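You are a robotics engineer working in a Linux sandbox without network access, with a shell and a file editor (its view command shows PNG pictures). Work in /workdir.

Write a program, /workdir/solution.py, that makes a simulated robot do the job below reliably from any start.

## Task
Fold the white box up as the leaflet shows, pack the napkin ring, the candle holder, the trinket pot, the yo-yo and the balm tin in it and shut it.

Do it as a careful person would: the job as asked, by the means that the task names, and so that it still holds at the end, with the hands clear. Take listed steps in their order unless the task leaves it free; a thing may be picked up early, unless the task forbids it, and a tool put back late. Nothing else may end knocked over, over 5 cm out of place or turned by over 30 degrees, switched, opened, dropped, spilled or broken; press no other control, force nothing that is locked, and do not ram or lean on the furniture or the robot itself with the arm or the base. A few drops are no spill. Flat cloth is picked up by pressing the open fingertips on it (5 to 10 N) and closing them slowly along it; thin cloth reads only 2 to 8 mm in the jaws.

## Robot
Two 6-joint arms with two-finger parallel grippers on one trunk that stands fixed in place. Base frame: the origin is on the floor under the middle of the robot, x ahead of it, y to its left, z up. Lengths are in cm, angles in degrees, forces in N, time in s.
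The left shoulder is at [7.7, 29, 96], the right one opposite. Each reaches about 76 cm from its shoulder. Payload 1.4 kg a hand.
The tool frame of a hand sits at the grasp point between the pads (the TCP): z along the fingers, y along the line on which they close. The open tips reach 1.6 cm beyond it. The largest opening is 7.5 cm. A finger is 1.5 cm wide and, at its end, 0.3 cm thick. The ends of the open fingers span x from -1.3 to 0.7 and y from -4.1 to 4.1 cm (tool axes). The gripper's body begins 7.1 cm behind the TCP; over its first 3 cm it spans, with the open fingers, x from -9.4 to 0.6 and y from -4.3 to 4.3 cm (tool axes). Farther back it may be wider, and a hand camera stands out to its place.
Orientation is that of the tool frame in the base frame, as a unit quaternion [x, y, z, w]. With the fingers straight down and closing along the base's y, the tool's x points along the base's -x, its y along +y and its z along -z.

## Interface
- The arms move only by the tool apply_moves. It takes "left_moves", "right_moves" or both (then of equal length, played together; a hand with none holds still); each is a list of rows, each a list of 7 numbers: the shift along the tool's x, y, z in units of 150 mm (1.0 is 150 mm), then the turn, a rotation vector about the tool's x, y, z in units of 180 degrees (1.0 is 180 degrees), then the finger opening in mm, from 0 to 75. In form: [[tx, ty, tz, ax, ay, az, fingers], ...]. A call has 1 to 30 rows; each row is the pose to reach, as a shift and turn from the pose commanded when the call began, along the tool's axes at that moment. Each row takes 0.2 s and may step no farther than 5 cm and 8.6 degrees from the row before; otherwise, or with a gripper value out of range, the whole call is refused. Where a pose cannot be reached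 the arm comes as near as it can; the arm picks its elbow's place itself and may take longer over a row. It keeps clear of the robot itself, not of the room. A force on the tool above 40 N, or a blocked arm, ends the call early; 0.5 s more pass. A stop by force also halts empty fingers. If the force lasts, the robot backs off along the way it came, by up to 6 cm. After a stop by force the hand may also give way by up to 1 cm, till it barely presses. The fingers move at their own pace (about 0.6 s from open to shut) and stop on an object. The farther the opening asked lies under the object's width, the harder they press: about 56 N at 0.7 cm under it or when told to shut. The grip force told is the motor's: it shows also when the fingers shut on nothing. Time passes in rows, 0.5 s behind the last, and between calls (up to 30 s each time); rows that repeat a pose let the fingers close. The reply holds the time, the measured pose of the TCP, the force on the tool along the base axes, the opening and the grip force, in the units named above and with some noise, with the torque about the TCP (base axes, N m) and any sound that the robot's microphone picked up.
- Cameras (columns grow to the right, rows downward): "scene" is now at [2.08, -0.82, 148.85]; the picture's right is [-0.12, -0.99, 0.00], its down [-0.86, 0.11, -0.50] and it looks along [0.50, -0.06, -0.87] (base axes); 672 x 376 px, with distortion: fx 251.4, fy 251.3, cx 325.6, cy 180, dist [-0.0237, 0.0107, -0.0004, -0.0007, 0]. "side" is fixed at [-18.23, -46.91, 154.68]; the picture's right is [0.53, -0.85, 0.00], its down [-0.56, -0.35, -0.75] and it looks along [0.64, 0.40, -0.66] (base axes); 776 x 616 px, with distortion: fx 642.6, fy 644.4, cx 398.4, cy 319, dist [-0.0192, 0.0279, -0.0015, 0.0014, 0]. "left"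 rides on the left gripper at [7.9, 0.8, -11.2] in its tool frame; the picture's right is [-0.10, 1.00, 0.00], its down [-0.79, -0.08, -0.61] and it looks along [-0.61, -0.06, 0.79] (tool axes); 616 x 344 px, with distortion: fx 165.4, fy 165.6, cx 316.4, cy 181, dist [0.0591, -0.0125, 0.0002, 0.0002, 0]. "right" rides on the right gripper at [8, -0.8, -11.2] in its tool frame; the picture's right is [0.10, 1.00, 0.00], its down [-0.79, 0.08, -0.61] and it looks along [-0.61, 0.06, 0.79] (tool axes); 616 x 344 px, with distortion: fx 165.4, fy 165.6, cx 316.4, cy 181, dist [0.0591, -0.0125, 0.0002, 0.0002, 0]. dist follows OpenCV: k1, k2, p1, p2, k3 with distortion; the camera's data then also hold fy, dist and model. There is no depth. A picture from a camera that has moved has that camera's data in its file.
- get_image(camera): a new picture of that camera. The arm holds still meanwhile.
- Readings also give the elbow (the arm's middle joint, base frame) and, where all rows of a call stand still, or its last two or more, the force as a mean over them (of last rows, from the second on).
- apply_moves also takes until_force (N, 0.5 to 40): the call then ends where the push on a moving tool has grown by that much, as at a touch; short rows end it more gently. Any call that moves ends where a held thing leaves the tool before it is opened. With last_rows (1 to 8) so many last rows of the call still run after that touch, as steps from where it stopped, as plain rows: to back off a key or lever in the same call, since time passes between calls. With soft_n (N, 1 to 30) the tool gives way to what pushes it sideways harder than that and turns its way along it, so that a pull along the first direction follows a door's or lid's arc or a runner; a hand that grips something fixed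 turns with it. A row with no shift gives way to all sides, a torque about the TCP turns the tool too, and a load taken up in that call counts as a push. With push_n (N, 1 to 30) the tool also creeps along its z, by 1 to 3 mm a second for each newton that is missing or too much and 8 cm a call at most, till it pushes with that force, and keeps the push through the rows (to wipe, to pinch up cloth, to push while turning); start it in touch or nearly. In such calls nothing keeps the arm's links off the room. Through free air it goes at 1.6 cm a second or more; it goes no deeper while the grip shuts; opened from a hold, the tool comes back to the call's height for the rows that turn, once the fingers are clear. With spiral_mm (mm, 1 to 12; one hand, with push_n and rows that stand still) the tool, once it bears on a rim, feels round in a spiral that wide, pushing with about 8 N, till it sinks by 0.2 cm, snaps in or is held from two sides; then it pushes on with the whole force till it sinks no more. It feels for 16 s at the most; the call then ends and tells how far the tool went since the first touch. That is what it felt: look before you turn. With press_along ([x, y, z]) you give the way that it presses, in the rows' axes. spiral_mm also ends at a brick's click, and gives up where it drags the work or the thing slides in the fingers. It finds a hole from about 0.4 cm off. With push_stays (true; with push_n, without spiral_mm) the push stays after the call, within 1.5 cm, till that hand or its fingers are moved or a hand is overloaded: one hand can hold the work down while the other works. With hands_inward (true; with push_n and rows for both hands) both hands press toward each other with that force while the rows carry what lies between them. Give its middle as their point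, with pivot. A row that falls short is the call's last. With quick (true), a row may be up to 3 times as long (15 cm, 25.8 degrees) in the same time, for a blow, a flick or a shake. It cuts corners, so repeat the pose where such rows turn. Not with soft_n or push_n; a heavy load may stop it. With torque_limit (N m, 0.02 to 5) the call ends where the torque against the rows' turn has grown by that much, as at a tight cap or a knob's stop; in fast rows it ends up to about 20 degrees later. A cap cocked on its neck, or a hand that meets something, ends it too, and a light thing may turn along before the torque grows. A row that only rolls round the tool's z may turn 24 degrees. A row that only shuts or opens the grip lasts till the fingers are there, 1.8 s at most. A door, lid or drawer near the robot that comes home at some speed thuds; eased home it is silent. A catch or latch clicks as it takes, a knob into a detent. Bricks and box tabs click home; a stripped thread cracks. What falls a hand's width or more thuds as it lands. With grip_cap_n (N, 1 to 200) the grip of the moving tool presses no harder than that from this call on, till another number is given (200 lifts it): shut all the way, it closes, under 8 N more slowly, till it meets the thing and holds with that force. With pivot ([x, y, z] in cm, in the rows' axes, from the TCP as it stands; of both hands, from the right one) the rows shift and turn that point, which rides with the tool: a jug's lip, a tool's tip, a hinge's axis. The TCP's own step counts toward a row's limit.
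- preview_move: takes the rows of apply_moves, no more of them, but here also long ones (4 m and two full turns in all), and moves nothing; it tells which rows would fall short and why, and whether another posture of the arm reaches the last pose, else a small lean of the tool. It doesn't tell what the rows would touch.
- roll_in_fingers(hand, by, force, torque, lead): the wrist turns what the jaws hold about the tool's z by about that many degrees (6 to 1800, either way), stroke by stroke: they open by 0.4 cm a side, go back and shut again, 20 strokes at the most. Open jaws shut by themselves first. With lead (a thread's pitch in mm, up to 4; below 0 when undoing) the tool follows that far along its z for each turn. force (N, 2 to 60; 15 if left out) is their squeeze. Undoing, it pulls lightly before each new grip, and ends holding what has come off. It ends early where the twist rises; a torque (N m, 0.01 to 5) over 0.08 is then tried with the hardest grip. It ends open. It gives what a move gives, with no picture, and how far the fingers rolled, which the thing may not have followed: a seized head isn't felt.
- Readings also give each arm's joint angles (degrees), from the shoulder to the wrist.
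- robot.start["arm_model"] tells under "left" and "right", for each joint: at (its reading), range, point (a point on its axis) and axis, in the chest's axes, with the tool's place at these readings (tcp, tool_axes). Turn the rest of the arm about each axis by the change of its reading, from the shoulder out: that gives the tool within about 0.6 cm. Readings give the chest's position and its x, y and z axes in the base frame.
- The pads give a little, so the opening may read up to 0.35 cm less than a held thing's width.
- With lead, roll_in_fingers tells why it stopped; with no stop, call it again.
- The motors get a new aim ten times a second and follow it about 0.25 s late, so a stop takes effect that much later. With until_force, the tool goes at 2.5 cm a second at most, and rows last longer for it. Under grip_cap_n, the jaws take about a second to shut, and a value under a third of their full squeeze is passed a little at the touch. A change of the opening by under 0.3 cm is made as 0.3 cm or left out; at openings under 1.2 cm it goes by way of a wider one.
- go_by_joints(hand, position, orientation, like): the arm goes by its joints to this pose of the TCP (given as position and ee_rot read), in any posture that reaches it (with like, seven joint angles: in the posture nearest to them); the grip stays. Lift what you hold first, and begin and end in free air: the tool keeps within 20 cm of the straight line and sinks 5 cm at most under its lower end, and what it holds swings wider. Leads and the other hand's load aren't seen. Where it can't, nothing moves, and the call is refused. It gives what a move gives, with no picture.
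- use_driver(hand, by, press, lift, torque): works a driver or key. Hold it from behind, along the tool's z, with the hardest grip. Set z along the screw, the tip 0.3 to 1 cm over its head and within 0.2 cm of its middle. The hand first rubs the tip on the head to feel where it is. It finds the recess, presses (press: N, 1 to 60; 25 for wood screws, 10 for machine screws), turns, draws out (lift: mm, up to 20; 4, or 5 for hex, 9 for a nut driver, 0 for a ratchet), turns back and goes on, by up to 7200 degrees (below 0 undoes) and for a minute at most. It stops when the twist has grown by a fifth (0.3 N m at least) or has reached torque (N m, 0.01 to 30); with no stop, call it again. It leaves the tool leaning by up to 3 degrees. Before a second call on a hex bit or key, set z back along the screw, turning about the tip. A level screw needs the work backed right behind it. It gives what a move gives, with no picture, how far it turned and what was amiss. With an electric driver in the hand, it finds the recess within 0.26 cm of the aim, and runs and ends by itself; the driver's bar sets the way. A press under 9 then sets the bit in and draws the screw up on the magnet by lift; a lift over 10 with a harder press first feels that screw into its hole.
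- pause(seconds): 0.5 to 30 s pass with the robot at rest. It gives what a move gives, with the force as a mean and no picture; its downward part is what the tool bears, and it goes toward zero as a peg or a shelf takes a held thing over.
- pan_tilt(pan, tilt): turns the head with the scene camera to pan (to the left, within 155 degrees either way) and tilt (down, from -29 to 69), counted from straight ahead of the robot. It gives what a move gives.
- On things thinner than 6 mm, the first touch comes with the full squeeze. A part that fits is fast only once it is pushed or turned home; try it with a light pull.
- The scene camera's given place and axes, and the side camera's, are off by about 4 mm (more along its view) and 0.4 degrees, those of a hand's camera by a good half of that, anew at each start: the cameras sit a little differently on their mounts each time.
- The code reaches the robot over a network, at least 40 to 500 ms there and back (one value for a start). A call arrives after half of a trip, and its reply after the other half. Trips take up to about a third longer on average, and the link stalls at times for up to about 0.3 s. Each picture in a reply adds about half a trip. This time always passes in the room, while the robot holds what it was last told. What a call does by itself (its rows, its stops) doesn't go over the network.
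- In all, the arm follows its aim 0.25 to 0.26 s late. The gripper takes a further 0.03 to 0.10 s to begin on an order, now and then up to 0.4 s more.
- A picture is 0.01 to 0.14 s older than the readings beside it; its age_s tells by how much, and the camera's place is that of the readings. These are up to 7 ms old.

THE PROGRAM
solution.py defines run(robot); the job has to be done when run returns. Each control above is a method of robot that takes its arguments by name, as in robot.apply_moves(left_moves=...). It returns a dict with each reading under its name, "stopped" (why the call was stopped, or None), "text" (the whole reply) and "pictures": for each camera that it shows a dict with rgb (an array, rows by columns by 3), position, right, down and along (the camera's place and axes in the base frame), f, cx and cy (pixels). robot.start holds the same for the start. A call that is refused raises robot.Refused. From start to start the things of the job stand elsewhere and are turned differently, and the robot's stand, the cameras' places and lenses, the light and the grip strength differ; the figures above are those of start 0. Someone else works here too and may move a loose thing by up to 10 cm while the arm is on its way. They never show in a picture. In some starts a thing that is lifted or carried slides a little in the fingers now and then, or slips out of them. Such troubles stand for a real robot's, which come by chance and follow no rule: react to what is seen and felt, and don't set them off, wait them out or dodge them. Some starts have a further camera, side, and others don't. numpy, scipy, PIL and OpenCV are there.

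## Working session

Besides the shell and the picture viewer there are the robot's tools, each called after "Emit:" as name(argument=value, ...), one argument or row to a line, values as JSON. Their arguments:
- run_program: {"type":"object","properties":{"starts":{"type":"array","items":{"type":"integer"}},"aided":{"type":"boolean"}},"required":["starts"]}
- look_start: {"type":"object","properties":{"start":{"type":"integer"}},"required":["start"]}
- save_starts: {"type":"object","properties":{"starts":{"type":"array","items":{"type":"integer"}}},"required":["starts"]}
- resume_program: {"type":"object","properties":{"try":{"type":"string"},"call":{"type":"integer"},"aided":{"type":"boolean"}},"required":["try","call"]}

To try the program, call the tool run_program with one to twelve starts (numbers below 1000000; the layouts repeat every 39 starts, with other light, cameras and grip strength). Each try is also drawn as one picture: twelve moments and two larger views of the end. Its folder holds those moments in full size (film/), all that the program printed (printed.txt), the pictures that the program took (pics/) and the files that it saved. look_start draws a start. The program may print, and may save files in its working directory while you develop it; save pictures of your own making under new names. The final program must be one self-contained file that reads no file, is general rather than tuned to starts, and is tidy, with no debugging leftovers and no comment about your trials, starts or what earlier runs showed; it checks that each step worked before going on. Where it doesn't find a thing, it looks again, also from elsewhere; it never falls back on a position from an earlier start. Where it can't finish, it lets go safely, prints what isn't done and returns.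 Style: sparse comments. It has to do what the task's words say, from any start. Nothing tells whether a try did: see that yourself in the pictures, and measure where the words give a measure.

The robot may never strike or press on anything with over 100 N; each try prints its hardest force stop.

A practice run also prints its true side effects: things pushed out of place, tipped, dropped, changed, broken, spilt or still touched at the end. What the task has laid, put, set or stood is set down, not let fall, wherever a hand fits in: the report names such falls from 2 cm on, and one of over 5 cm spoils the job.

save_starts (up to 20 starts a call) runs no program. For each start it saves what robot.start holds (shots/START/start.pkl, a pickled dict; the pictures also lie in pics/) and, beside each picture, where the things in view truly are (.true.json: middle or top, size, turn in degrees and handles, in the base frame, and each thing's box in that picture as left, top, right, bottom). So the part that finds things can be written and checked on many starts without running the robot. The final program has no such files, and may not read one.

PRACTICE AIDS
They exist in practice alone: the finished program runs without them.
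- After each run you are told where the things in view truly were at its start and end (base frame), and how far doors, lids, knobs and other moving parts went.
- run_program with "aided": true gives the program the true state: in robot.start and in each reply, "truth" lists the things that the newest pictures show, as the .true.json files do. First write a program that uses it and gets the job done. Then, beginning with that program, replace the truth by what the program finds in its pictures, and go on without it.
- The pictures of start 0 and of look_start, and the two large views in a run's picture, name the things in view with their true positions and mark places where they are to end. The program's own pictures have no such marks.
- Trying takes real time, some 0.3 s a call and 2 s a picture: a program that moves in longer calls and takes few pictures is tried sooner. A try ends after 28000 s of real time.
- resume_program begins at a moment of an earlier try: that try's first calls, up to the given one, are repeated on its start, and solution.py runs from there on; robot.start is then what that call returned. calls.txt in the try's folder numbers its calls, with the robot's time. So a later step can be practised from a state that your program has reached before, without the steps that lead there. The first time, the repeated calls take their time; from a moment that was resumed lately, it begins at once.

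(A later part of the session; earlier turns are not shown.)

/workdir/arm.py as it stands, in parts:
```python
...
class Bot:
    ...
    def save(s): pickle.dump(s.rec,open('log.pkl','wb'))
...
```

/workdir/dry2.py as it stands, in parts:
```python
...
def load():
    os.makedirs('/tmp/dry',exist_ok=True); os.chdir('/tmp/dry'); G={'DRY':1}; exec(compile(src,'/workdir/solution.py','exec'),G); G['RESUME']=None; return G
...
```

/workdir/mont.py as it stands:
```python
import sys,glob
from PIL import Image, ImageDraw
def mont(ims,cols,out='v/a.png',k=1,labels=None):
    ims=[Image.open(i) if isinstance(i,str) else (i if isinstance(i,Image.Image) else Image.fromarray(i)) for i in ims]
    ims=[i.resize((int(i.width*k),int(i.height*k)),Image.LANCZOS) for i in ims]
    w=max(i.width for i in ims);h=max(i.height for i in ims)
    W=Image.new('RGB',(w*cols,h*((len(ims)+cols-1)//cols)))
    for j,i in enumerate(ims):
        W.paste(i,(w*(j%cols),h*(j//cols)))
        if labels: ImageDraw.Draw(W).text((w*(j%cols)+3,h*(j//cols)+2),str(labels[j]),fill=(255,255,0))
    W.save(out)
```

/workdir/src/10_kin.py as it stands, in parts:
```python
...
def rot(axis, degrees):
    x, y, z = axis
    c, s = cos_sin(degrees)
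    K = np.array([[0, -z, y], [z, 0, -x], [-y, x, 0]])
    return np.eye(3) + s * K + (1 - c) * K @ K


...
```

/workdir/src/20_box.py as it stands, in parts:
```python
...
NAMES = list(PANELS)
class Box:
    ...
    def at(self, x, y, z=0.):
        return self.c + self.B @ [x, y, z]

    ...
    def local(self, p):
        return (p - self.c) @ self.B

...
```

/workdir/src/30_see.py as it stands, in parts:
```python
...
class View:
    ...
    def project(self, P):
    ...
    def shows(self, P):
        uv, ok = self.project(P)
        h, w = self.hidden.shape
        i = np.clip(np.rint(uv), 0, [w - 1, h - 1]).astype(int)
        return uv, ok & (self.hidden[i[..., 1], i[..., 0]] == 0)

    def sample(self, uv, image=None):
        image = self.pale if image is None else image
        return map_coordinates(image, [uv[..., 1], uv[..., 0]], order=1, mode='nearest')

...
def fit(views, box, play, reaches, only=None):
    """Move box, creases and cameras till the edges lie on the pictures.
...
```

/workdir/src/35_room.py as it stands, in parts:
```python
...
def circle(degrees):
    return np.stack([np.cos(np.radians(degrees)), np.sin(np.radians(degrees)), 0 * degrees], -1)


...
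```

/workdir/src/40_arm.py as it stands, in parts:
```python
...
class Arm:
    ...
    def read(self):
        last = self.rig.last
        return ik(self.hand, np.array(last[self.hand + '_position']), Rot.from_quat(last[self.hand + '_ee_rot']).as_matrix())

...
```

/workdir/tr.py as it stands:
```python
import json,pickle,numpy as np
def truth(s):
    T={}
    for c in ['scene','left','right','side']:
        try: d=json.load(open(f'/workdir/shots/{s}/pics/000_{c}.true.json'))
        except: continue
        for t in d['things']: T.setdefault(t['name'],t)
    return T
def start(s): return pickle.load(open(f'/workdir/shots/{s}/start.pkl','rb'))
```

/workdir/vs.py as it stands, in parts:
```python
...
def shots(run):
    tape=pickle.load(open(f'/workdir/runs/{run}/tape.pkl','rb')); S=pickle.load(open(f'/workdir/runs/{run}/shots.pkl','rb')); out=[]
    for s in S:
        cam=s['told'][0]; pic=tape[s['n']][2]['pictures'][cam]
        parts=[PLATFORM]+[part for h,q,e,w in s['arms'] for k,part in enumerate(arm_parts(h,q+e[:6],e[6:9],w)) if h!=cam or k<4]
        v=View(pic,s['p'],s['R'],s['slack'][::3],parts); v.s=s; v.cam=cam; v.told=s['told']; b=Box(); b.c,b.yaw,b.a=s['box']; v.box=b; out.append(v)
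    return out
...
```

View /workdir/v/a.png

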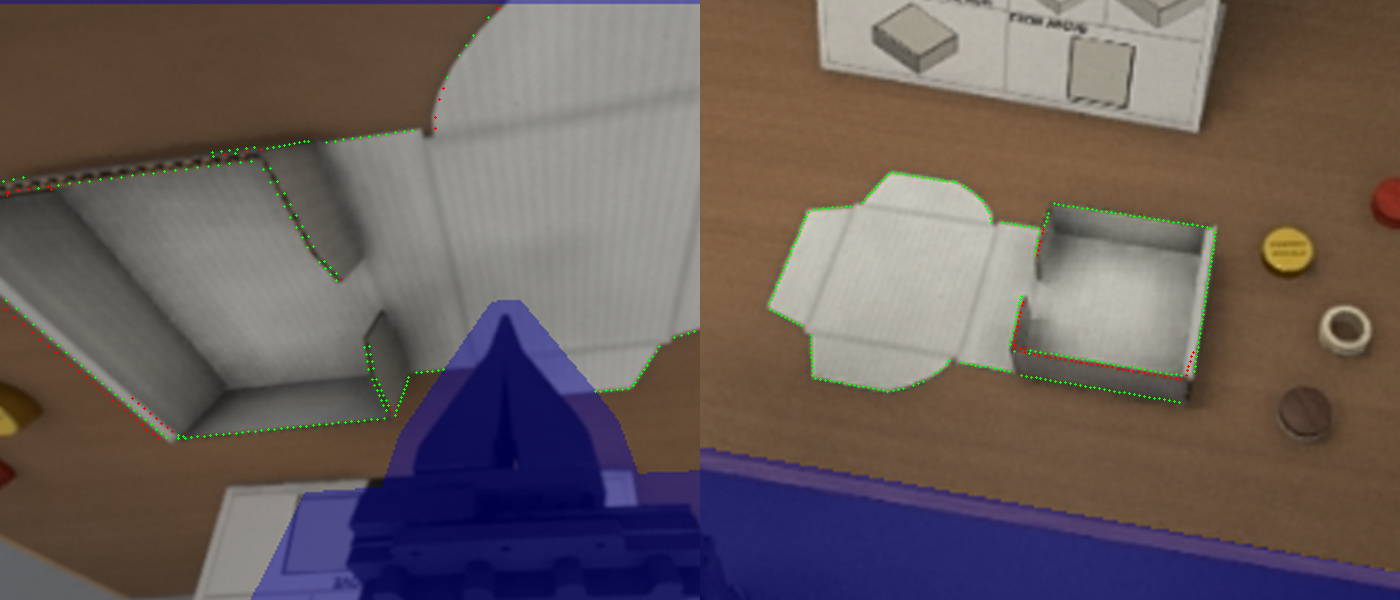

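```bash
cd /workdir; for s in 28 0; do awk '/^== pack/{p=1} /^== (drag|pick)/{p=0} p' runs/054_start$s/log.txt | grep -v 'scan\|holds\|File\|^    [a-zA-Z~^]\|FAILED\| scene ' | cut -c1-170 | head -38; done
```

```text
== pack balm tin #402 t=677 real=1037
     carry | r [  7.24 -10.47   4.45] e[0.07 0.01 0.05] F[-2.9, -3.0, 0.0] w4.69 11.3 
     carry | r [2.28 4.68 7.74] e[-0.12  0.08  0.14] F[-6.3, -6.6, 0.7] w4.69 11.1 
     carry | r [2.23 4.46 2.24] e[-0.17 -0.14 -0.06] F[0.3, 0.4, 1.3] w4.69 10.9 
   #406 down balm tin [41.45 12.8  74.3 ] 0.00 err [-0.55  0.1 ] in box [2.22 4.64 1.1 ] tilt 0
   #408 pushed balm tin [43.   12.79 74.3 ] 0.00 err [-0.5  -0.31] in box [3.02 4.75 1.1 ] tilt 0
   #412 look r 0.88/143 moved 0.73 [39.58  8.52] 0.1 err [-0.82  0.12] 1.1
   #413 right balm tin [42.74 13.36 74.3 ] 0.85 err [-0.76  0.26] in box [3.02 4.75 1.1 ] tilt 0
== pack yo-yo #418 t=707 real=1064
     carry | r [ 5.69 -9.57  4.61] e[-0.02 -0.3   0.01] F[-5.1, -2.4, 0.5] w4.91 13.6 
     carry | r [-2.22  4.66  7.83] e[0.08 0.16 0.03] F[-5.8, -5.9, -1.4] w4.91 14.0 
     carry | r [-2.63  4.41  2.33] e[-0.33 -0.09 -0.17] F[-0.8, -1.2, 1.9] w4.91 14.3 
   #422 down yo-yo [37.27 13.01 74.3 ] 0.00 err [-0.53  0.01] in box [-2.54  3.54  1.3 ] tilt 0
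   #424 pushed yo-yo [35.72 13.01 74.3 ] 0.00 err [-0.88 -0.19] in box [-3.73  3.77  1.3 ] tilt 0
   #428 look r 0.91/133 moved 1.63 [39.6   9.75] 1.7 err [-0.8   0.25] 0.7
   #429 right yo-yo [35.6  13.99 74.3 ] 0.88 err [-1.    0.79] in box [-3.73  3.77  1.3 ] tilt 0
== pack candle holder #449 t=761 real=1112
     carry | r [  0.4  -19.35   4.71] e[0.02 0.07 0.11] F[-4.4, -1.8, 0.6] w5.32 11.3 
     carry | r [ 1.98 -3.65  7.78] e[-0.12 -0.05 -0.02] F[-6.1, -4.8, 0.1] w5.32 11.3 
     carry | r [ 2.12 -3.64  2.36] e[ 0.02 -0.04 -0.14] F[-0.5, -0.6, 1.7] w5.32 12.0 
   #453 down candle holder [41.57  4.78 74.3 ] 0.00 err [-0.63  0.28] in box [ 2.13 -3.84  1.3 ] tilt 1
   #455 pushed candle holder [43.12  4.82 74.3 ] 0.00 err [-0.58  0.12] in box [ 3.54 -3.66  1.2 ] tilt 0
   #459 look r 0.87/142 moved 0.12 [39.38  8.23] 1.4 err [-0.72 -0.07] 0.4
   #460 right candle holder [43.14  5.09 74.3 ] 0.68 err [-0.56  0.29] in box [ 3.54 -3.56  1.2 ] tilt 0
== pack napkin ring #465 t=792 real=1140
     carry | r [ -0.02 -19.42   4.49] e[ 0.04  0.14 -0.01] F[-4.2, -2.9, 1.1] w4.4 10.3 
     carry | r [-2.39 -3.99  7.74] e[0.11 0.01 0.04] F[-3.4, -4.4, 0.2] w4.4 9.5 
     carry | r [-2.75 -4.22  2.3 ] e[-0.25 -0.22 -0.1 ] F[0.4, 0.6, 1.5] w4.4 9.4 
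   #469 down napkin ring [36.97  4.18 74.3 ] 0.00 err [-0.83 -0.02] in box [-2.37 -4.06  1.2 ] tilt 0
   #471 pushed napkin ring [35.43  4.14 74.3 ] 0.00 err [-0.77 -0.16] in box [-3.97 -3.93  1.2 ] tilt 0
   #475 look r 0.88/136 moved 0.29 [39.26  8.41] 1.7 err [-0.84  0.11] 0.7
   #476 right napkin ring [34.96  6.01 74.3 ] 0.41 err [-1.24  1.71] in box [-3.97 -3.93  1.2 ] tilt 0
   #480 right napkin ring [34.28  5.7  74.3 ] 0.53 err [-1.92  1.4 ] in box [-3.97 -3.93  1.2 ] tilt 0
   #484 look s 0.83/284 moved 0.21 [39.46  8.35] 1.7 err [-0.64  0.05] 0.7
   #487 look s 0.83/285 moved 0.01 [39.46  8.35] 1.7 err [-0.64  0.05] 0.7
   #490 look s 0.83/284 moved 0.00 [39.46  8.35] 1.7 err [-0.64  0.05] 0.7
   #493 look s 0.83/284 moved 0.00 [39.46  8.35] 1.7 err [-0.64  0.05] 0.7
END real 1182 cpu 21
== pack balm tin #524 t=785 real=1181
     carry | r [11.67 -8.23  4.21] e[-0.4  -0.15 -0.19] F[3.2, 1.9, -3.7] w4.69 11.2 
     carry | r [2.36 4.48 7.76] e[-0.04 -0.12  0.16] F[-6.3, -6.0, -0.5] w4.69 10.8 
     carry | r [2.73 4.74 2.26] e[ 0.33  0.14 -0.04] F[-0.3, -0.1, 1.8] w4.69 11.0 
   #528 down balm tin [41.2 12.4 74.3] 0.00 err [-0.2  0.4] in box [2.53 4.79 1.2 ] tilt 0
   #530 pushed balm tin [42.75 12.38 74.3 ] 0.00 err [0.15 0.18] in box [3.53 4.93 1.1 ] tilt 0
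   #534 look r 0.84/129 moved 0.09 [38.78  7.88] -0.6 err [-0.12  0.48] 1.4
   #535 right balm tin [42.46 13.1  74.3 ] 0.80 err [-0.14  0.9 ] in box [3.53 4.93 1.1 ] tilt 0
== pack yo-yo #540 t=814 real=1205
     carry | r [ 8.21 -7.27  4.45] e[-0.31 -0.11 -0.15] F[2.6, 1.6, -2.1] w4.92 13.5 
     carry | r [-1.96  4.72  7.85] e[0.34 0.22 0.05] F[-2.6, -3.3, 0.9] w4.92 13.7 
     carry | r [-2.33  4.4   2.36] e[-0.03 -0.1  -0.14] F[-0.2, 0.5, 2.3] w4.92 13.4 
   #544 down yo-yo [36.53 12.4  74.3 ] 0.00 err [-0.07  0.3 ] in box [-0.71  2.35  1.3 ] tilt 1
   #546 pushed yo-yo [34.98 12.42 74.3 ] 0.00 err [-0.12  0.22] in box [-2.21  2.32  1.3 ] tilt 0
  poor look ('right',) 0.36 65 [0.03 0.01 0.15]
  poor look ('scene', 'right') 0.5 246 [0.01 0.   0.08]
  find 0.77 [37.06 10.16 74.  ] -3.3
   #551 look s r 0.78/387 moved 0.08 [37.06 10.24] -3.3 err [-0.04  0.54] 1.7
   #552 right yo-yo [34.88 12.86 74.3 ] 0.88 err [-0.22  0.66] in box [-2.21  2.32  1.3 ] tilt 0
== pack candle holder #682 t=1010 real=1462
     carry | r [  4.41 -19.31   4.65] e[ 0.1  -0.02  0.05] F[-4.0, -2.8, -0.1] w5.31 13.6 
     carry | r [ 2.07 -3.59  7.78] e[-0.03  0.01 -0.02] F[-5.7, -3.8, -0.2] w5.31 13.4 
     carry | r [ 2.07 -3.56  2.48] e[-0.03  0.04 -0.02] F[-0.5, 0.0, 1.6] w5.31 13.3 
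   #686 down candle holder [40.62  4.36 74.3 ] 0.00 err [0.12 0.36] in box [ 2.13 -3.26  1.3 ] tilt 0
   #688 pushed candle holder [42.17  4.29 74.3 ] 0.00 err [0.07 0.09] in box [ 3.71 -2.95  1.2 ] tilt 0
   #692 look r 0.77/126 moved 0.34 [38.55  7.83] -3.1 err [-0.05  0.43] 0.9
   #693 right candle holder [42.15  4.91 74.3 ] 0.79 err [0.05 0.71] in box [ 3.71 -2.95  1.2 ] tilt 0
== pack napkin ring #698 t=1037 real=1485
     carry | r [ -2.79 -14.23   4.52] e[ 0.12 -0.03  0.02] F[1.1, 1.4, -2.4] w4.46 13.6 
     carry | r [-2.65 -3.98  7.57] e[-0.15  0.02 -0.13] F[-3.5, -4.9, -0.7] w4.46 13.7 
     carry | r [-2.64 -3.8   2.37] e[-0.14  0.2  -0.03] F[0.6, 0.2, 2.6] w4.46 13.4 
   #702 down napkin ring [35.84  3.97 74.3 ] 0.00 err [0.04 0.17] in box [-2.54 -3.79  1.2 ] tilt 0
   #704 pushed napkin ring [34.29  4.05 74.3 ] 0.00 err [-0.11  0.05] in box [-3.95 -3.68  1.2 ] tilt 0
   #708 look r 0.79/120 moved 0.27 [38.47  8.07] -3.0 err [-0.13  0.67] 1.0
   #709 right napkin ring [33.85  5.87 74.3 ] 0.35 err [-0.55  1.87] in box [-3.95 -3.68  1.2 ] tilt 0
   #713 right napkin ring [33.12  5.46 74.3 ] 0.56 err [-1.28  1.46] in box [-3.95 -3.68  1.2 ] tilt 0
   #717 look s 0.81/279 moved 0.19 [38.58  7.93] -2.9 err [-0.02  0.53] 1.1
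   #720 look s 0.81/279 moved 0.02 [38.58  7.92] -2.9 err [-0.02  0.52] 1.1
```

```bash
cd /workdir; cat > /tmp/p1.py <<'E'
import pickle,numpy as np,sys
np.set_printoptions(precision=2,suppress=True,linewidth=170)
for r,a,b in (('28',403,409),('28',419,426),('0',541,548)):
    t=pickle.load(open(f'/workdir/runs/054_start{r}/tape.pkl','rb'))
    for k in range(a,b):
        R=t[k][2]; T={x['name'].replace('white box ',''):x for x in R['truth']}
        print(r,k,len(t[k][1].get('right_moves',[])),R['right_position'],R['right_wrist_force'],R['right_torque'],R['right_width'],'box',T['white box']['centre'][:2],T['white box']['yaw'],[T.get(n,{}).get('now') for n in ('left back ear','right back ear')],[T.get(n,{}).get('centre') for n in ('balm tin','yo-yo')])
    del t
E
python /tmp/p1.py
```

```text
28 403 7 [46.22, -2.91, 79.94] [-2.9, -3.0, 0.0] [0.03, -0.06, -0.04] 4.69 box [39.7, 8.1] -1.0 [88.6, 89.1] [[47.0, -2.5, 78.5], [55.7, -17.6, 75.1]]
28 404 14 [42.1, 12.11, 83.36] [-6.3, -6.6, 0.7] [0.01, -0.02, -0.07] 4.69 box [39.7, 8.1] -1.0 [88.6, 89.1] [[42.1, 12.7, 81.7], [55.7, -17.6, 75.1]]
28 405 5 [42.06, 11.9, 77.85] [0.3, 0.4, 1.3] [-0.07, 0.04, -0.07] 4.69 box [39.7, 8.1] -1.0 [88.6, 89.1] [[42.0, 12.6, 76.2], [55.7, -17.6, 75.1]]
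28 406 5 [42.13, 11.99, 76.85] [-5.5, -5.6, 3.4] [-0.1, -0.01, -0.04] 4.69 box [39.7, 8.1] -1.0 [88.6, 89.1] [[42.0, 12.7, 75.2], [55.7, -17.6, 75.1]]
28 407 4 [42.16, 12.02, 76.8] [0.6, 1.7, 1.3] [-0.05, 0.06, -0.04] 5.28 box [39.7, 8.1] -1.0 [88.6, 89.1] [[42.0, 12.7, 75.2], [55.7, -17.6, 75.1]]
28 408 9 [43.41, 12.02, 77.46] [2.0, 1.2, -1.1] [-0.02, 0.11, -0.02] 5.28 box [40.4, 8.4] -1.0 [88.6, 89.1] [[43.5, 13.1, 75.2], [55.7, -17.6, 75.1]]
28 419 14 [45.47, -1.74, 80.15] [-5.1, -2.4, 0.5] [0.01, -0.02, -0.05] 4.91 box [40.3, 9.4] 0.0 [88.6, 89.0] [[43.3, 14.0, 75.2], [46.1, -1.2, 78.8]]
28 420 12 [38.09, 12.46, 83.44] [-5.8, -5.9, -1.4] [0.02, -0.03, -0.02] 4.91 box [40.4, 9.5] 1.0 [88.6, 89.0] [[43.4, 14.2, 75.2], [38.1, 13.2, 81.9]]
28 421 5 [37.69, 12.23, 77.93] [-0.8, -1.2, 1.9] [-0.08, 0.07, -0.05] 4.91 box [40.4, 9.5] 1.0 [88.6, 89.0] [[43.4, 14.2, 75.2], [37.7, 12.9, 76.4]]
28 422 5 [37.84, 12.26, 76.93] [-1.6, -0.6, 2.3] [-0.07, 0.04, -0.03] 4.91 box [40.4, 9.5] 1.0 [88.6, 89.0] [[43.4, 14.2, 75.2], [37.8, 13.0, 75.4]]
28 423 4 [37.86, 12.25, 76.84] [0.4, 1.7, 0.7] [-0.05, 0.04, -0.04] 5.5 box [40.4, 9.5] 1.0 [88.6, 89.0] [[43.4, 14.2, 75.2], [37.8, 13.0, 75.4]]
28 424 9 [37.03, 12.24, 77.78] [-6.5, -5.6, 1.7] [-0.01, -0.12, 0.01] 5.5 box [40.4, 9.5] 1.0 [88.6, 89.0] [[43.6, 14.3, 75.2], [36.6, 13.2, 75.4]]
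28 425 6 [39.11, 12.21, 82.68] [-9.0, -6.1, 0.1] [-0.01, -0.08, -0.04] 5.5 box [40.4, 9.5] 1.0 [88.6, 89.0] [[43.6, 14.3, 75.2], [36.6, 13.2, 75.4]]
0 541 12 [46.33, -1.5, 79.41] [2.6, 1.6, -2.1] [-0.04, -0.04, 0.01] 4.92 box [37.1, 9.7] -5.0 [86.2, 87.5] [[41.1, 14.3, 75.2], [47.1, 0.0, 78.5]]
0 542 12 [37.1, 10.18, 82.88] [-2.6, -3.3, 0.9] [0.0, -0.02, -0.09] 4.92 box [37.1, 9.7] -5.0 [86.2, 87.5] [[41.1, 14.3, 75.2], [37.0, 12.4, 81.9]]
0 543 5 [36.75, 9.9, 77.42] [-0.2, 0.5, 2.3] [-0.1, 0.05, -0.05] 4.92 box [37.1, 9.7] -5.0 [86.2, 87.5] [[41.1, 14.3, 75.2], [36.7, 12.1, 76.4]]
0 544 5 [36.65, 9.9, 76.43] [-0.5, -0.4, 1.9] [-0.07, 0.02, -0.05] 4.92 box [37.1, 9.7] -5.0 [86.2, 87.5] [[41.1, 14.3, 75.2], [36.6, 12.1, 75.4]]
0 545 4 [36.58, 9.95, 76.34] [0.4, 0.1, 1.0] [-0.04, 0.0, -0.03] 5.51 box [37.1, 9.7] -5.0 [86.2, 87.5] [[41.1, 14.3, 75.2], [36.6, 12.1, 75.4]]
0 546 9 [35.56, 10.1, 77.72] [-5.9, -4.3, 1.9] [-0.01, -0.12, 0.0] 5.51 box [37.1, 9.7] -5.0 [86.2, 87.5] [[41.2, 14.5, 75.2], [35.1, 12.2, 75.4]]
0 547 6 [37.64, 10.14, 82.11] [-3.6, -1.6, -0.6] [-0.04, -0.1, -0.08] 5.51 box [37.1, 9.7] -5.0 [86.2, 87.5] [[41.2, 14.5, 75.2], [35.1, 12.2, 75.4]]
```

```bash
cd /workdir; cat > /tmp/l2.py <<'E'
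exec(open('/workdir/vs.py').read())
from PIL import Image
ims=[]
for run,ns in (('054_start28',(476,484)),('054_start0',(709,717))):
  V=[v for v in shots(run) if v.s['n'] in ns]
  for v in V:
    T=v.s['T']; w=T['white box']; b=copy.deepcopy(v.box)
    fit([v],b,np.r_[1,1,2,[2. if abs(b.a[n])>3 else .2 for n in NAMES[1:]]],[8,5,3,2])
    l=(np.array(T['napkin ring']['centre'])-w['centre'])@rot(Z,w['yaw']); foot=b.at(l[0],l[1],.3)
    print(run,v.s['n'],v.cam,b.local(v.p))
    for r in (0.3,.8,1.2,1.7,1.9,2.1,2.7,3.2):
        uv,ok=v.shows(foot+Z*2+r*circle(np.arange(0,360,30.))); t=np.stack([v.sample(uv,v.tint[...,k]) for k in range(3)],-1); print('  ',r,t.mean(0),t.std(0))
    c=v.project(b.at(0,0,1))[0]; h=120 if v.cam!='scene' else 36
    im=cv2.getRectSubPix(v.rgb,(2*h,2*h),tuple(map(float,c))); ims.append(cv2.resize(im,(400,400),interpolation=cv2.INTER_CUBIC).clip(0,255).astype(np.uint8))
Image.fromarray(np.hstack(ims)).save('/workdir/v/a.png')
E
python /tmp/l2.py
```

```text
054_start28 476 right [  0.87 -13.23  18.11]
   0.3 [-0.19  0.21 -0.99] [0.04 0.08 0.25]
   0.8 [-0.17  0.15 -0.68] [0.06 0.11 0.32]
   1.2 [-0.17  0.15 -0.49] [0.04 0.1  0.22]
   1.7 [-0.17  0.14  0.12] [0.02 0.04 0.09]
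   1.9 [-0.19  0.17  0.31] [0.02 0.05 0.16]
   2.1 [-0.21  0.19  0.23] [0.04 0.06 0.26]
   2.7 [-0.24  0.27 -0.04] [0.04 0.05 0.34]
   3.2 [-0.23  0.28 -0.1 ] [0.01 0.03 0.38]
054_start28 484 scene [-37.99  -6.32  75.39]
   0.3 [-0.22  0.22 -0.05] [0.01 0.02 0.04]
   0.8 [-0.21  0.18 -0.01] [0.02 0.05 0.08]
   1.2 [-0.18  0.12  0.05] [0.02 0.06 0.1 ]
   1.7 [-0.19  0.13  0.5 ] [0.01 0.01 0.05]
   1.9 [-0.19  0.14  0.56] [0.01 0.01 0.1 ]
   2.1 [-0.19  0.14  0.47] [0.02 0.03 0.16]
   2.7 [-0.21  0.19  0.23] [0.04 0.04 0.26]
   3.2 [-0.22  0.23  0.26] [0.03 0.02 0.23]
054_start0 709 right [  0.59 -13.28  18.21]
   0.3 [-0.2   0.16 -0.96] [0.04 0.05 0.16]
   0.8 [-0.2   0.14 -0.77] [0.05 0.09 0.2 ]
   1.2 [-0.19  0.12 -0.62] [0.05 0.1  0.26]
   1.7 [-0.19  0.14  0.22] [0.01 0.02 0.13]
   1.9 [-0.19  0.12  0.25] [0.01 0.02 0.19]
   2.1 [-0.2   0.15  0.12] [0.02 0.03 0.18]
   2.7 [-0.22  0.25 -0.22] [0.11 0.05 0.4 ]
   3.2 [-0.17  0.23 -0.31] [0.32 0.1  0.56]
054_start0 717 scene [-35.69  -9.2   74.61]
   0.3 [-0.22  0.22 -0.12] [0.01 0.02 0.04]
   0.8 [-0.2   0.18 -0.08] [0.02 0.05 0.09]
   1.2 [-0.18  0.14  0.02] [0.02 0.04 0.12]
   1.7 [-0.19  0.16  0.39] [0.   0.01 0.07]
   1.9 [-0.2   0.17  0.44] [0.01 0.01 0.11]
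   2.1 [-0.2   0.17  0.37] [0.01 0.02 0.16]
   2.7 [-0.21  0.21  0.1 ] [0.02 0.03 0.23]
   3.2 [-0.23  0.25  0.1 ] [0.02 0.02 0.19]
```

View /workdir/v/a.png

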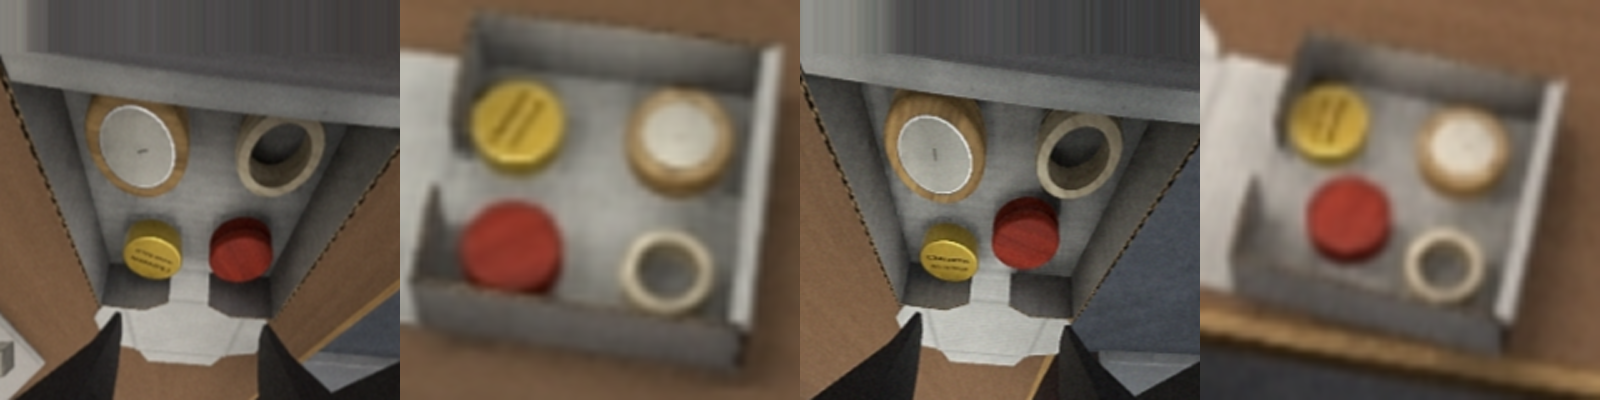

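```bash
cd /workdir; for s in 0 5 12 28; do awk '/^== sweep/{p=1; print} /^== (drag|pick|steady|ear)/{p=0} p&&/look/{print last; print} {if($0~/est/) last=$0}' runs/054_start$s/log.txt | cut -c1-150 | grep -v '^$' | awk '/^== /{n=0;print;next} {n++; if(n>2) print}'; done; for s in 0 5 12 28; do awk '/^== pry/{p=1; print} /^== (drag|pick|steady|ear)/{p=0} p&&/look/{print}' runs/054_start$s/log.txt | cut -c1-110; done
```

```text
== sweep side L #240 t=356 real=628
     158 est 155 f 11.5 side L 158.3 | l [-4.32 -0.03  1.91] e[-0.03 -0.03  0.17] F[-7.1, 2.1, 11.8] w0.0 41.4 
   #261 look l 0.99/68 moved 0.40 [40.94 18.31] -2.2 err [-0.26  0.61] 0.8 | side L 86 (85.6) | front ear L -32 (-32.3) | back ear L -32 (-32.3)
== sweep side L #262 t=386 real=675
     158 est 155 f 11.5 side L 158.3 | l [-4.32 -0.03  1.91] e[-0.03 -0.03  0.17] F[-7.1, 2.1, 11.8] w0.0 41.4 
   #265 look s l 0.98/94 moved 0.09 [41.01 18.3 ] -2.3 err [-0.19  0.6 ] 0.7 | side L 85 (85.6) | front ear L -32 (-32.3) | back ear L -31 (-32.3)
     163 est 161 f 8.7 side L 161.8 | l [-3.87 -0.21  1.77] e[ 0.28 -0.21  0.39] F[-10.0, 6.0, 26.3] w0.0 38.3 
   #278 look l 0.99/71 moved 0.10 [41.07 18.23] -2.3 err [-0.23  0.43] 0.7 | side L 91 (91.3) | front ear L -37 (-38.1) | back ear L -37 (-38.1)
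== sweep side R #299 t=443 real=746
     163 est 161 f 8.7 side L 161.8 | l [-3.87 -0.21  1.77] e[ 0.28 -0.21  0.39] F[-10.0, 6.0, 26.3] w0.0 38.3 
   #302 look s l 0.84/193 moved 0.33 [39.55 17.98] -1.6 err [-0.15  0.58] 1.4 | side R 28 (29.3)
     158 est 158 f 23.5 side R 159.3 | l [4.17 0.02 1.56] e[-0.12  0.02 -0.48] F[6.5, 0.9, 15.4] w0.0 43.3 
   #322 look l 0.97/98 moved 0.23 [39.64 18.06] -2.1 err [-0.16  0.46] 0.9 | side R 88 (88.3) | front ear R -34 (-34.0) | back ear R -34 (-34.0)
== sweep side L #229 t=370 real=623
     158 est 154 f 29.0 side L 157.5 | l [-3.83  0.37  1.86] e[ 0.46  0.37 -0.16] F[-2.8, -0.9, 10.0] w0.0 35.8 
   #254 look l 0.99/67 moved 0.63 [39.12 18.58] -3.3 err [-1.48  0.48] 1.7 | side L 91 (90.7) | front ear L -32 (-32.9) | back ear L -32 (-32.9)
== sweep side R #262 t=417 real=694
     158 est 154 f 29.0 side L 157.5 | l [-3.83  0.37  1.86] e[ 0.46  0.37 -0.16] F[-2.8, -0.9, 10.0] w0.0 35.8 
   #265 look s l 0.81/189 moved 0.17 [39.37 18.7 ] -3.6 err [-1.23  0.5 ] 1.4 | side R 28 (31.1)
     158 est 158 f 23.5 side R 159.8 | l [ 4.31 -0.03  1.48] e[ 0.02 -0.03 -0.6 ] F[8.2, -0.6, 12.7] w0.0 37.8 
   #286 look l 0.98/92 moved 0.35 [39.59 18.79] -4.0 err [-1.11  0.49] 1.0 | side R 90 (90.2) | front ear R -34 (-35.1) | back ear R -35 (-35.1)
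== sweep side L #288 t=456 real=750
     158 est 156 f 11.5 side L 155.1 | l [-4.26  0.4   1.91] e[ 0.03  0.4  -0.13] F[-4.7, 2.5, 12.9] w0.0 39.5 
   #309 look l 0.99/67 moved 0.86 [41.35 18.62] 1.4 err [-0.35  0.62] 1.4 | side L 83 (82.9) | front ear L -27 (-27.4) | back ear L -27 (-27.4)
== sweep side L #330 t=522 real=824
     158 est 156 f 11.5 side L 155.1 | l [-4.26  0.4   1.91] e[ 0.03  0.4  -0.13] F[-4.7, 2.5, 12.9] w0.0 39.5 
   #333 look s l 0.99/109 moved 0.27 [40.26 18.65] 2.5 err [-0.24  0.65] 0.5 | side L 82 (82.6) | front ear L -27 (-27.4) | back ear L -33 (-27.4)
     163 est 162 f 8.7 side L 161.9 | l [-3.81  0.01  1.67] e[0.33 0.01 0.23] F[-14.4, 6.8, 28.6] w0.0 34.8 
   #346 look l 0.99/68 moved 0.09 [40.3  18.66] 2.7 err [-0.3   0.56] 0.7 | side L 90 (90.5) | front ear L -39 (-38.1) | back ear L -38 (-38.1)
== sweep side R #354 t=554 real=864
     163 est 162 f 8.7 side L 161.9 | l [-3.81  0.01  1.67] e[0.33 0.01 0.23] F[-14.4, 6.8, 28.6] w0.0 34.8 
   #357 look s l 0.86/209 moved 0.14 [40.47 18.83] 2.6 err [-0.23  0.63] 0.6 | side R 28 (29.6)
     158 est 158 f 23.5 side R 158.2 | l [4.14 0.07 1.54] e[-0.15  0.07 -0.66] F[4.3, 0.3, 13.0] w0.0 39.1 
   #378 look l 0.99/101 moved 0.23 [40.58 18.87] 2.1 err [-0.12  0.47] 0.1 | side R 89 (88.7) | front ear R -31 (-32.5) | back ear R -32 (-32.5)
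== sweep side L #170 t=287 real=486
     158 est 158 f 11.5 side L 158.3 | l [-4.16  0.14  1.81] e[ 0.13  0.14 -0.19] F[-6.1, 1.9, 12.7] w0.0 40.6 
   #191 look l 0.99/66 moved 0.68 [40.83 18.01] 2.4 err [-0.77  0.11] 0.4 | side L 84 (84.2) | front ear L -31 (-32.4) | back ear L -32 (-32.4)
== sweep side L #192 t=321 real=547
     158 est 158 f 11.5 side L 158.3 | l [-4.16  0.14  1.81] e[ 0.13  0.14 -0.19] F[-6.1, 1.9, 12.7] w0.0 40.6 
   #195 look s l 0.99/109 moved 0.09 [40.86 18.08] 2.5 err [-0.74  0.18] 0.5 | side L 84 (84.2) | front ear L -32 (-32.4) | back ear L -36 (-32.4)
     163 est 161 f 8.7 side L 161.7 | l [-4.   -0.08  1.68] e[ 0.15 -0.08  0.  ] F[-9.8, 4.8, 27.1] w0.0 40.5 
   #208 look l 0.99/66 moved 0.17 [40.92 18.16] 2.7 err [-0.68  0.16] 0.7 | side L 91 (91.0) | front ear L -38 (-38.4) | back ear L -38 (-38.4)
== sweep side R #216 t=356 real=608
     163 est 161 f 8.7 side L 161.7 | l [-4.   -0.08  1.68] e[ 0.15 -0.08  0.  ] F[-9.8, 4.8, 27.1] w0.0 40.5 
   #219 look s l 0.84/195 moved 0.19 [41.03 18.09] 2.6 err [-0.57  0.09] 0.6 | side R 29 (31.6)
     158 est 155 f 19.5 side R 155.5 | l [4.35 0.   1.73] e[ 0.06  0.   -0.35] F[2.1, 2.5, 14.8] w0.0 40.4 
   #238 look l 0.99/99 moved 0.31 [41.21 18.13] 2.0 err [-0.49  0.03] 0.0 | side R 89 (88.6) | front ear R -32 (-32.6) | back ear R -32 (-32.6)
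== pry inner #176 t=247 real=459
   #178 look l 0.99/88 moved 0.20 [39.43 18.27] -1.6 err [-0.17  0.77] 1.4 | inner 2 (-0.0)
   #188 look l 0.96/80 moved 0.11 [39.51 18.23] -1.6 err [-0.19  0.73] 1.4 | inner 18 (18.1)
== pry side R #188 t=268 real=493
   #191 look l 0.99/84 moved 0.42 [39.53 17.94] -2.1 err [-0.17  0.44] 0.9 | side R -3 (0.1)
   #201 look l 0.99/80 moved 0.46 [39.97 17.92] -2.1 err [-0.13  0.52] 0.9 | side R 15 (14.8)
   #211 look l 0.99/79 moved 1.03 [40.98 17.92] -2.0 err [-0.12  0.62] 1.0 | side R 29 (29.5)
== pry side L #211 t=307 real=556
   #214 look l 0.99/71 moved 0.43 [40.74 17.82] -1.4 err [-0.36  0.52] 1.6 | side L -4 (0.3)
   #223 look l 0.99/72 moved 0.45 [40.45 17.65] -1.8 err [-0.45  0.45] 1.2 | side L 16 (9.1)
   #233 look l 0.99/71 moved 0.27 [40.36 17.86] -1.7 err [-0.44  0.56] 1.3 | side L 29 (24.7)
== pry inner #133 t=214 real=362
   #135 look l 0.95/82 moved 0.24 [39.99 18.44] -3.5 err [-1.11  0.54] 1.5 | inner 4 (0.0)
   #145 look l 0.95/78 moved 0.66 [40.48 18.29] -4.1 err [-1.02  0.59] 0.9 | inner 18 (17.9)
== pry side R #187 t=294 real=508
   #189 look l 0.99/76 moved 0.34 [38.3  18.25] -2.5 err [-1.1   0.55] 0.5 | side R -1 (0.1)
   #199 look l 0.99/75 moved 0.26 [38.35 18.01] -2.5 err [-1.15  0.31] 0.5 | side R 14 (17.2)
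   #209 look l 0.99/76 moved 0.73 [39.04 18.07] -2.6 err [-1.16  0.47] 1.4 | side R 29 (31.2)
== pry side L #209 t=334 real=572
   #212 look l 0.99/67 moved 0.46 [38.75 18.  ] -2.0 err [-1.45  0.4 ] 2.0 | side L -4 (1.1)
   #222 look l 0.99/66 moved 0.16 [38.62 18.04] -2.1 err [-1.58  0.44] 1.9 | side L 22 (16.7)
== pry inner #224 t=347 real=613
   #226 look l 0.99/85 moved 0.16 [40.49 18.41] 2.8 err [-0.11  0.71] 0.8 | inner 2 (-0.0)
   #236 look l 0.99/80 moved 0.16 [40.47 18.3 ] 3.0 err [-0.23  0.8 ] 1.0 | inner 18 (17.5)
== pry side R #236 t=369 real=642
   #239 look l 0.97/78 moved 0.44 [40.58 18.02] 2.4 err [-0.12  0.52] 0.4 | side R -3 (0.0)
   #249 look l 0.99/77 moved 0.12 [40.6  18.03] 2.8 err [-0.3   0.53] 0.8 | side R 10 (15.1)
   #259 look l 0.99/79 moved 0.38 [40.9  17.97] 2.5 err [-0.3   0.57] 0.5 | side R 27 (29.7)
== pry side L #259 t=408 real=691
   #262 look l 0.99/72 moved 0.09 [40.88 17.97] 2.8 err [-0.32  0.57] 0.8 | side L -3 (0.3)
   #271 look l 0.99/69 moved 0.21 [41.05 18.  ] 2.9 err [-0.25  0.5 ] 0.9 | side L 5 (5.3)
   #281 look l 0.99/70 moved 0.18 [40.91 18.08] 2.9 err [-0.29  0.58] 0.9 | side L 24 (23.2)
== pry inner #115 t=185 real=308
   #117 look l 0.97/84 moved 0.10 [39.73 18.12] 3.8 err [-0.67  0.22] 0.8 | inner -0 (-0.0)
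   #127 look l 0.96/81 moved 0.24 [39.83 17.9 ] 3.8 err [-0.67  0.3 ] 0.8 | inner 17 (18.5)
== pry side R #127 t=208 real=359
   #130 look l 0.99/75 moved 0.36 [39.96 17.64] 3.5 err [-0.54  0.04] 0.5 | side R -3 (0.2)
   #140 look l 0.99/75 moved 0.27 [40.2  17.57] 3.6 err [-0.5   0.07] 0.6 | side R 16 (17.6)
   #150 look l 0.99/75 moved 0.65 [40.77 17.68] 3.3 err [-0.53  0.08] 0.3 | side R 31 (31.7)
== pry side L #150 t=250 real=430
   #153 look l 0.99/68 moved 0.36 [40.47 17.67] 3.5 err [-0.83  0.07] 0.5 | side L -3 (0.1)
   #163 look l 0.99/67 moved 0.12 [40.37 17.71] 3.6 err [-0.93  0.21] 0.6 | side L 20 (18.0)
```

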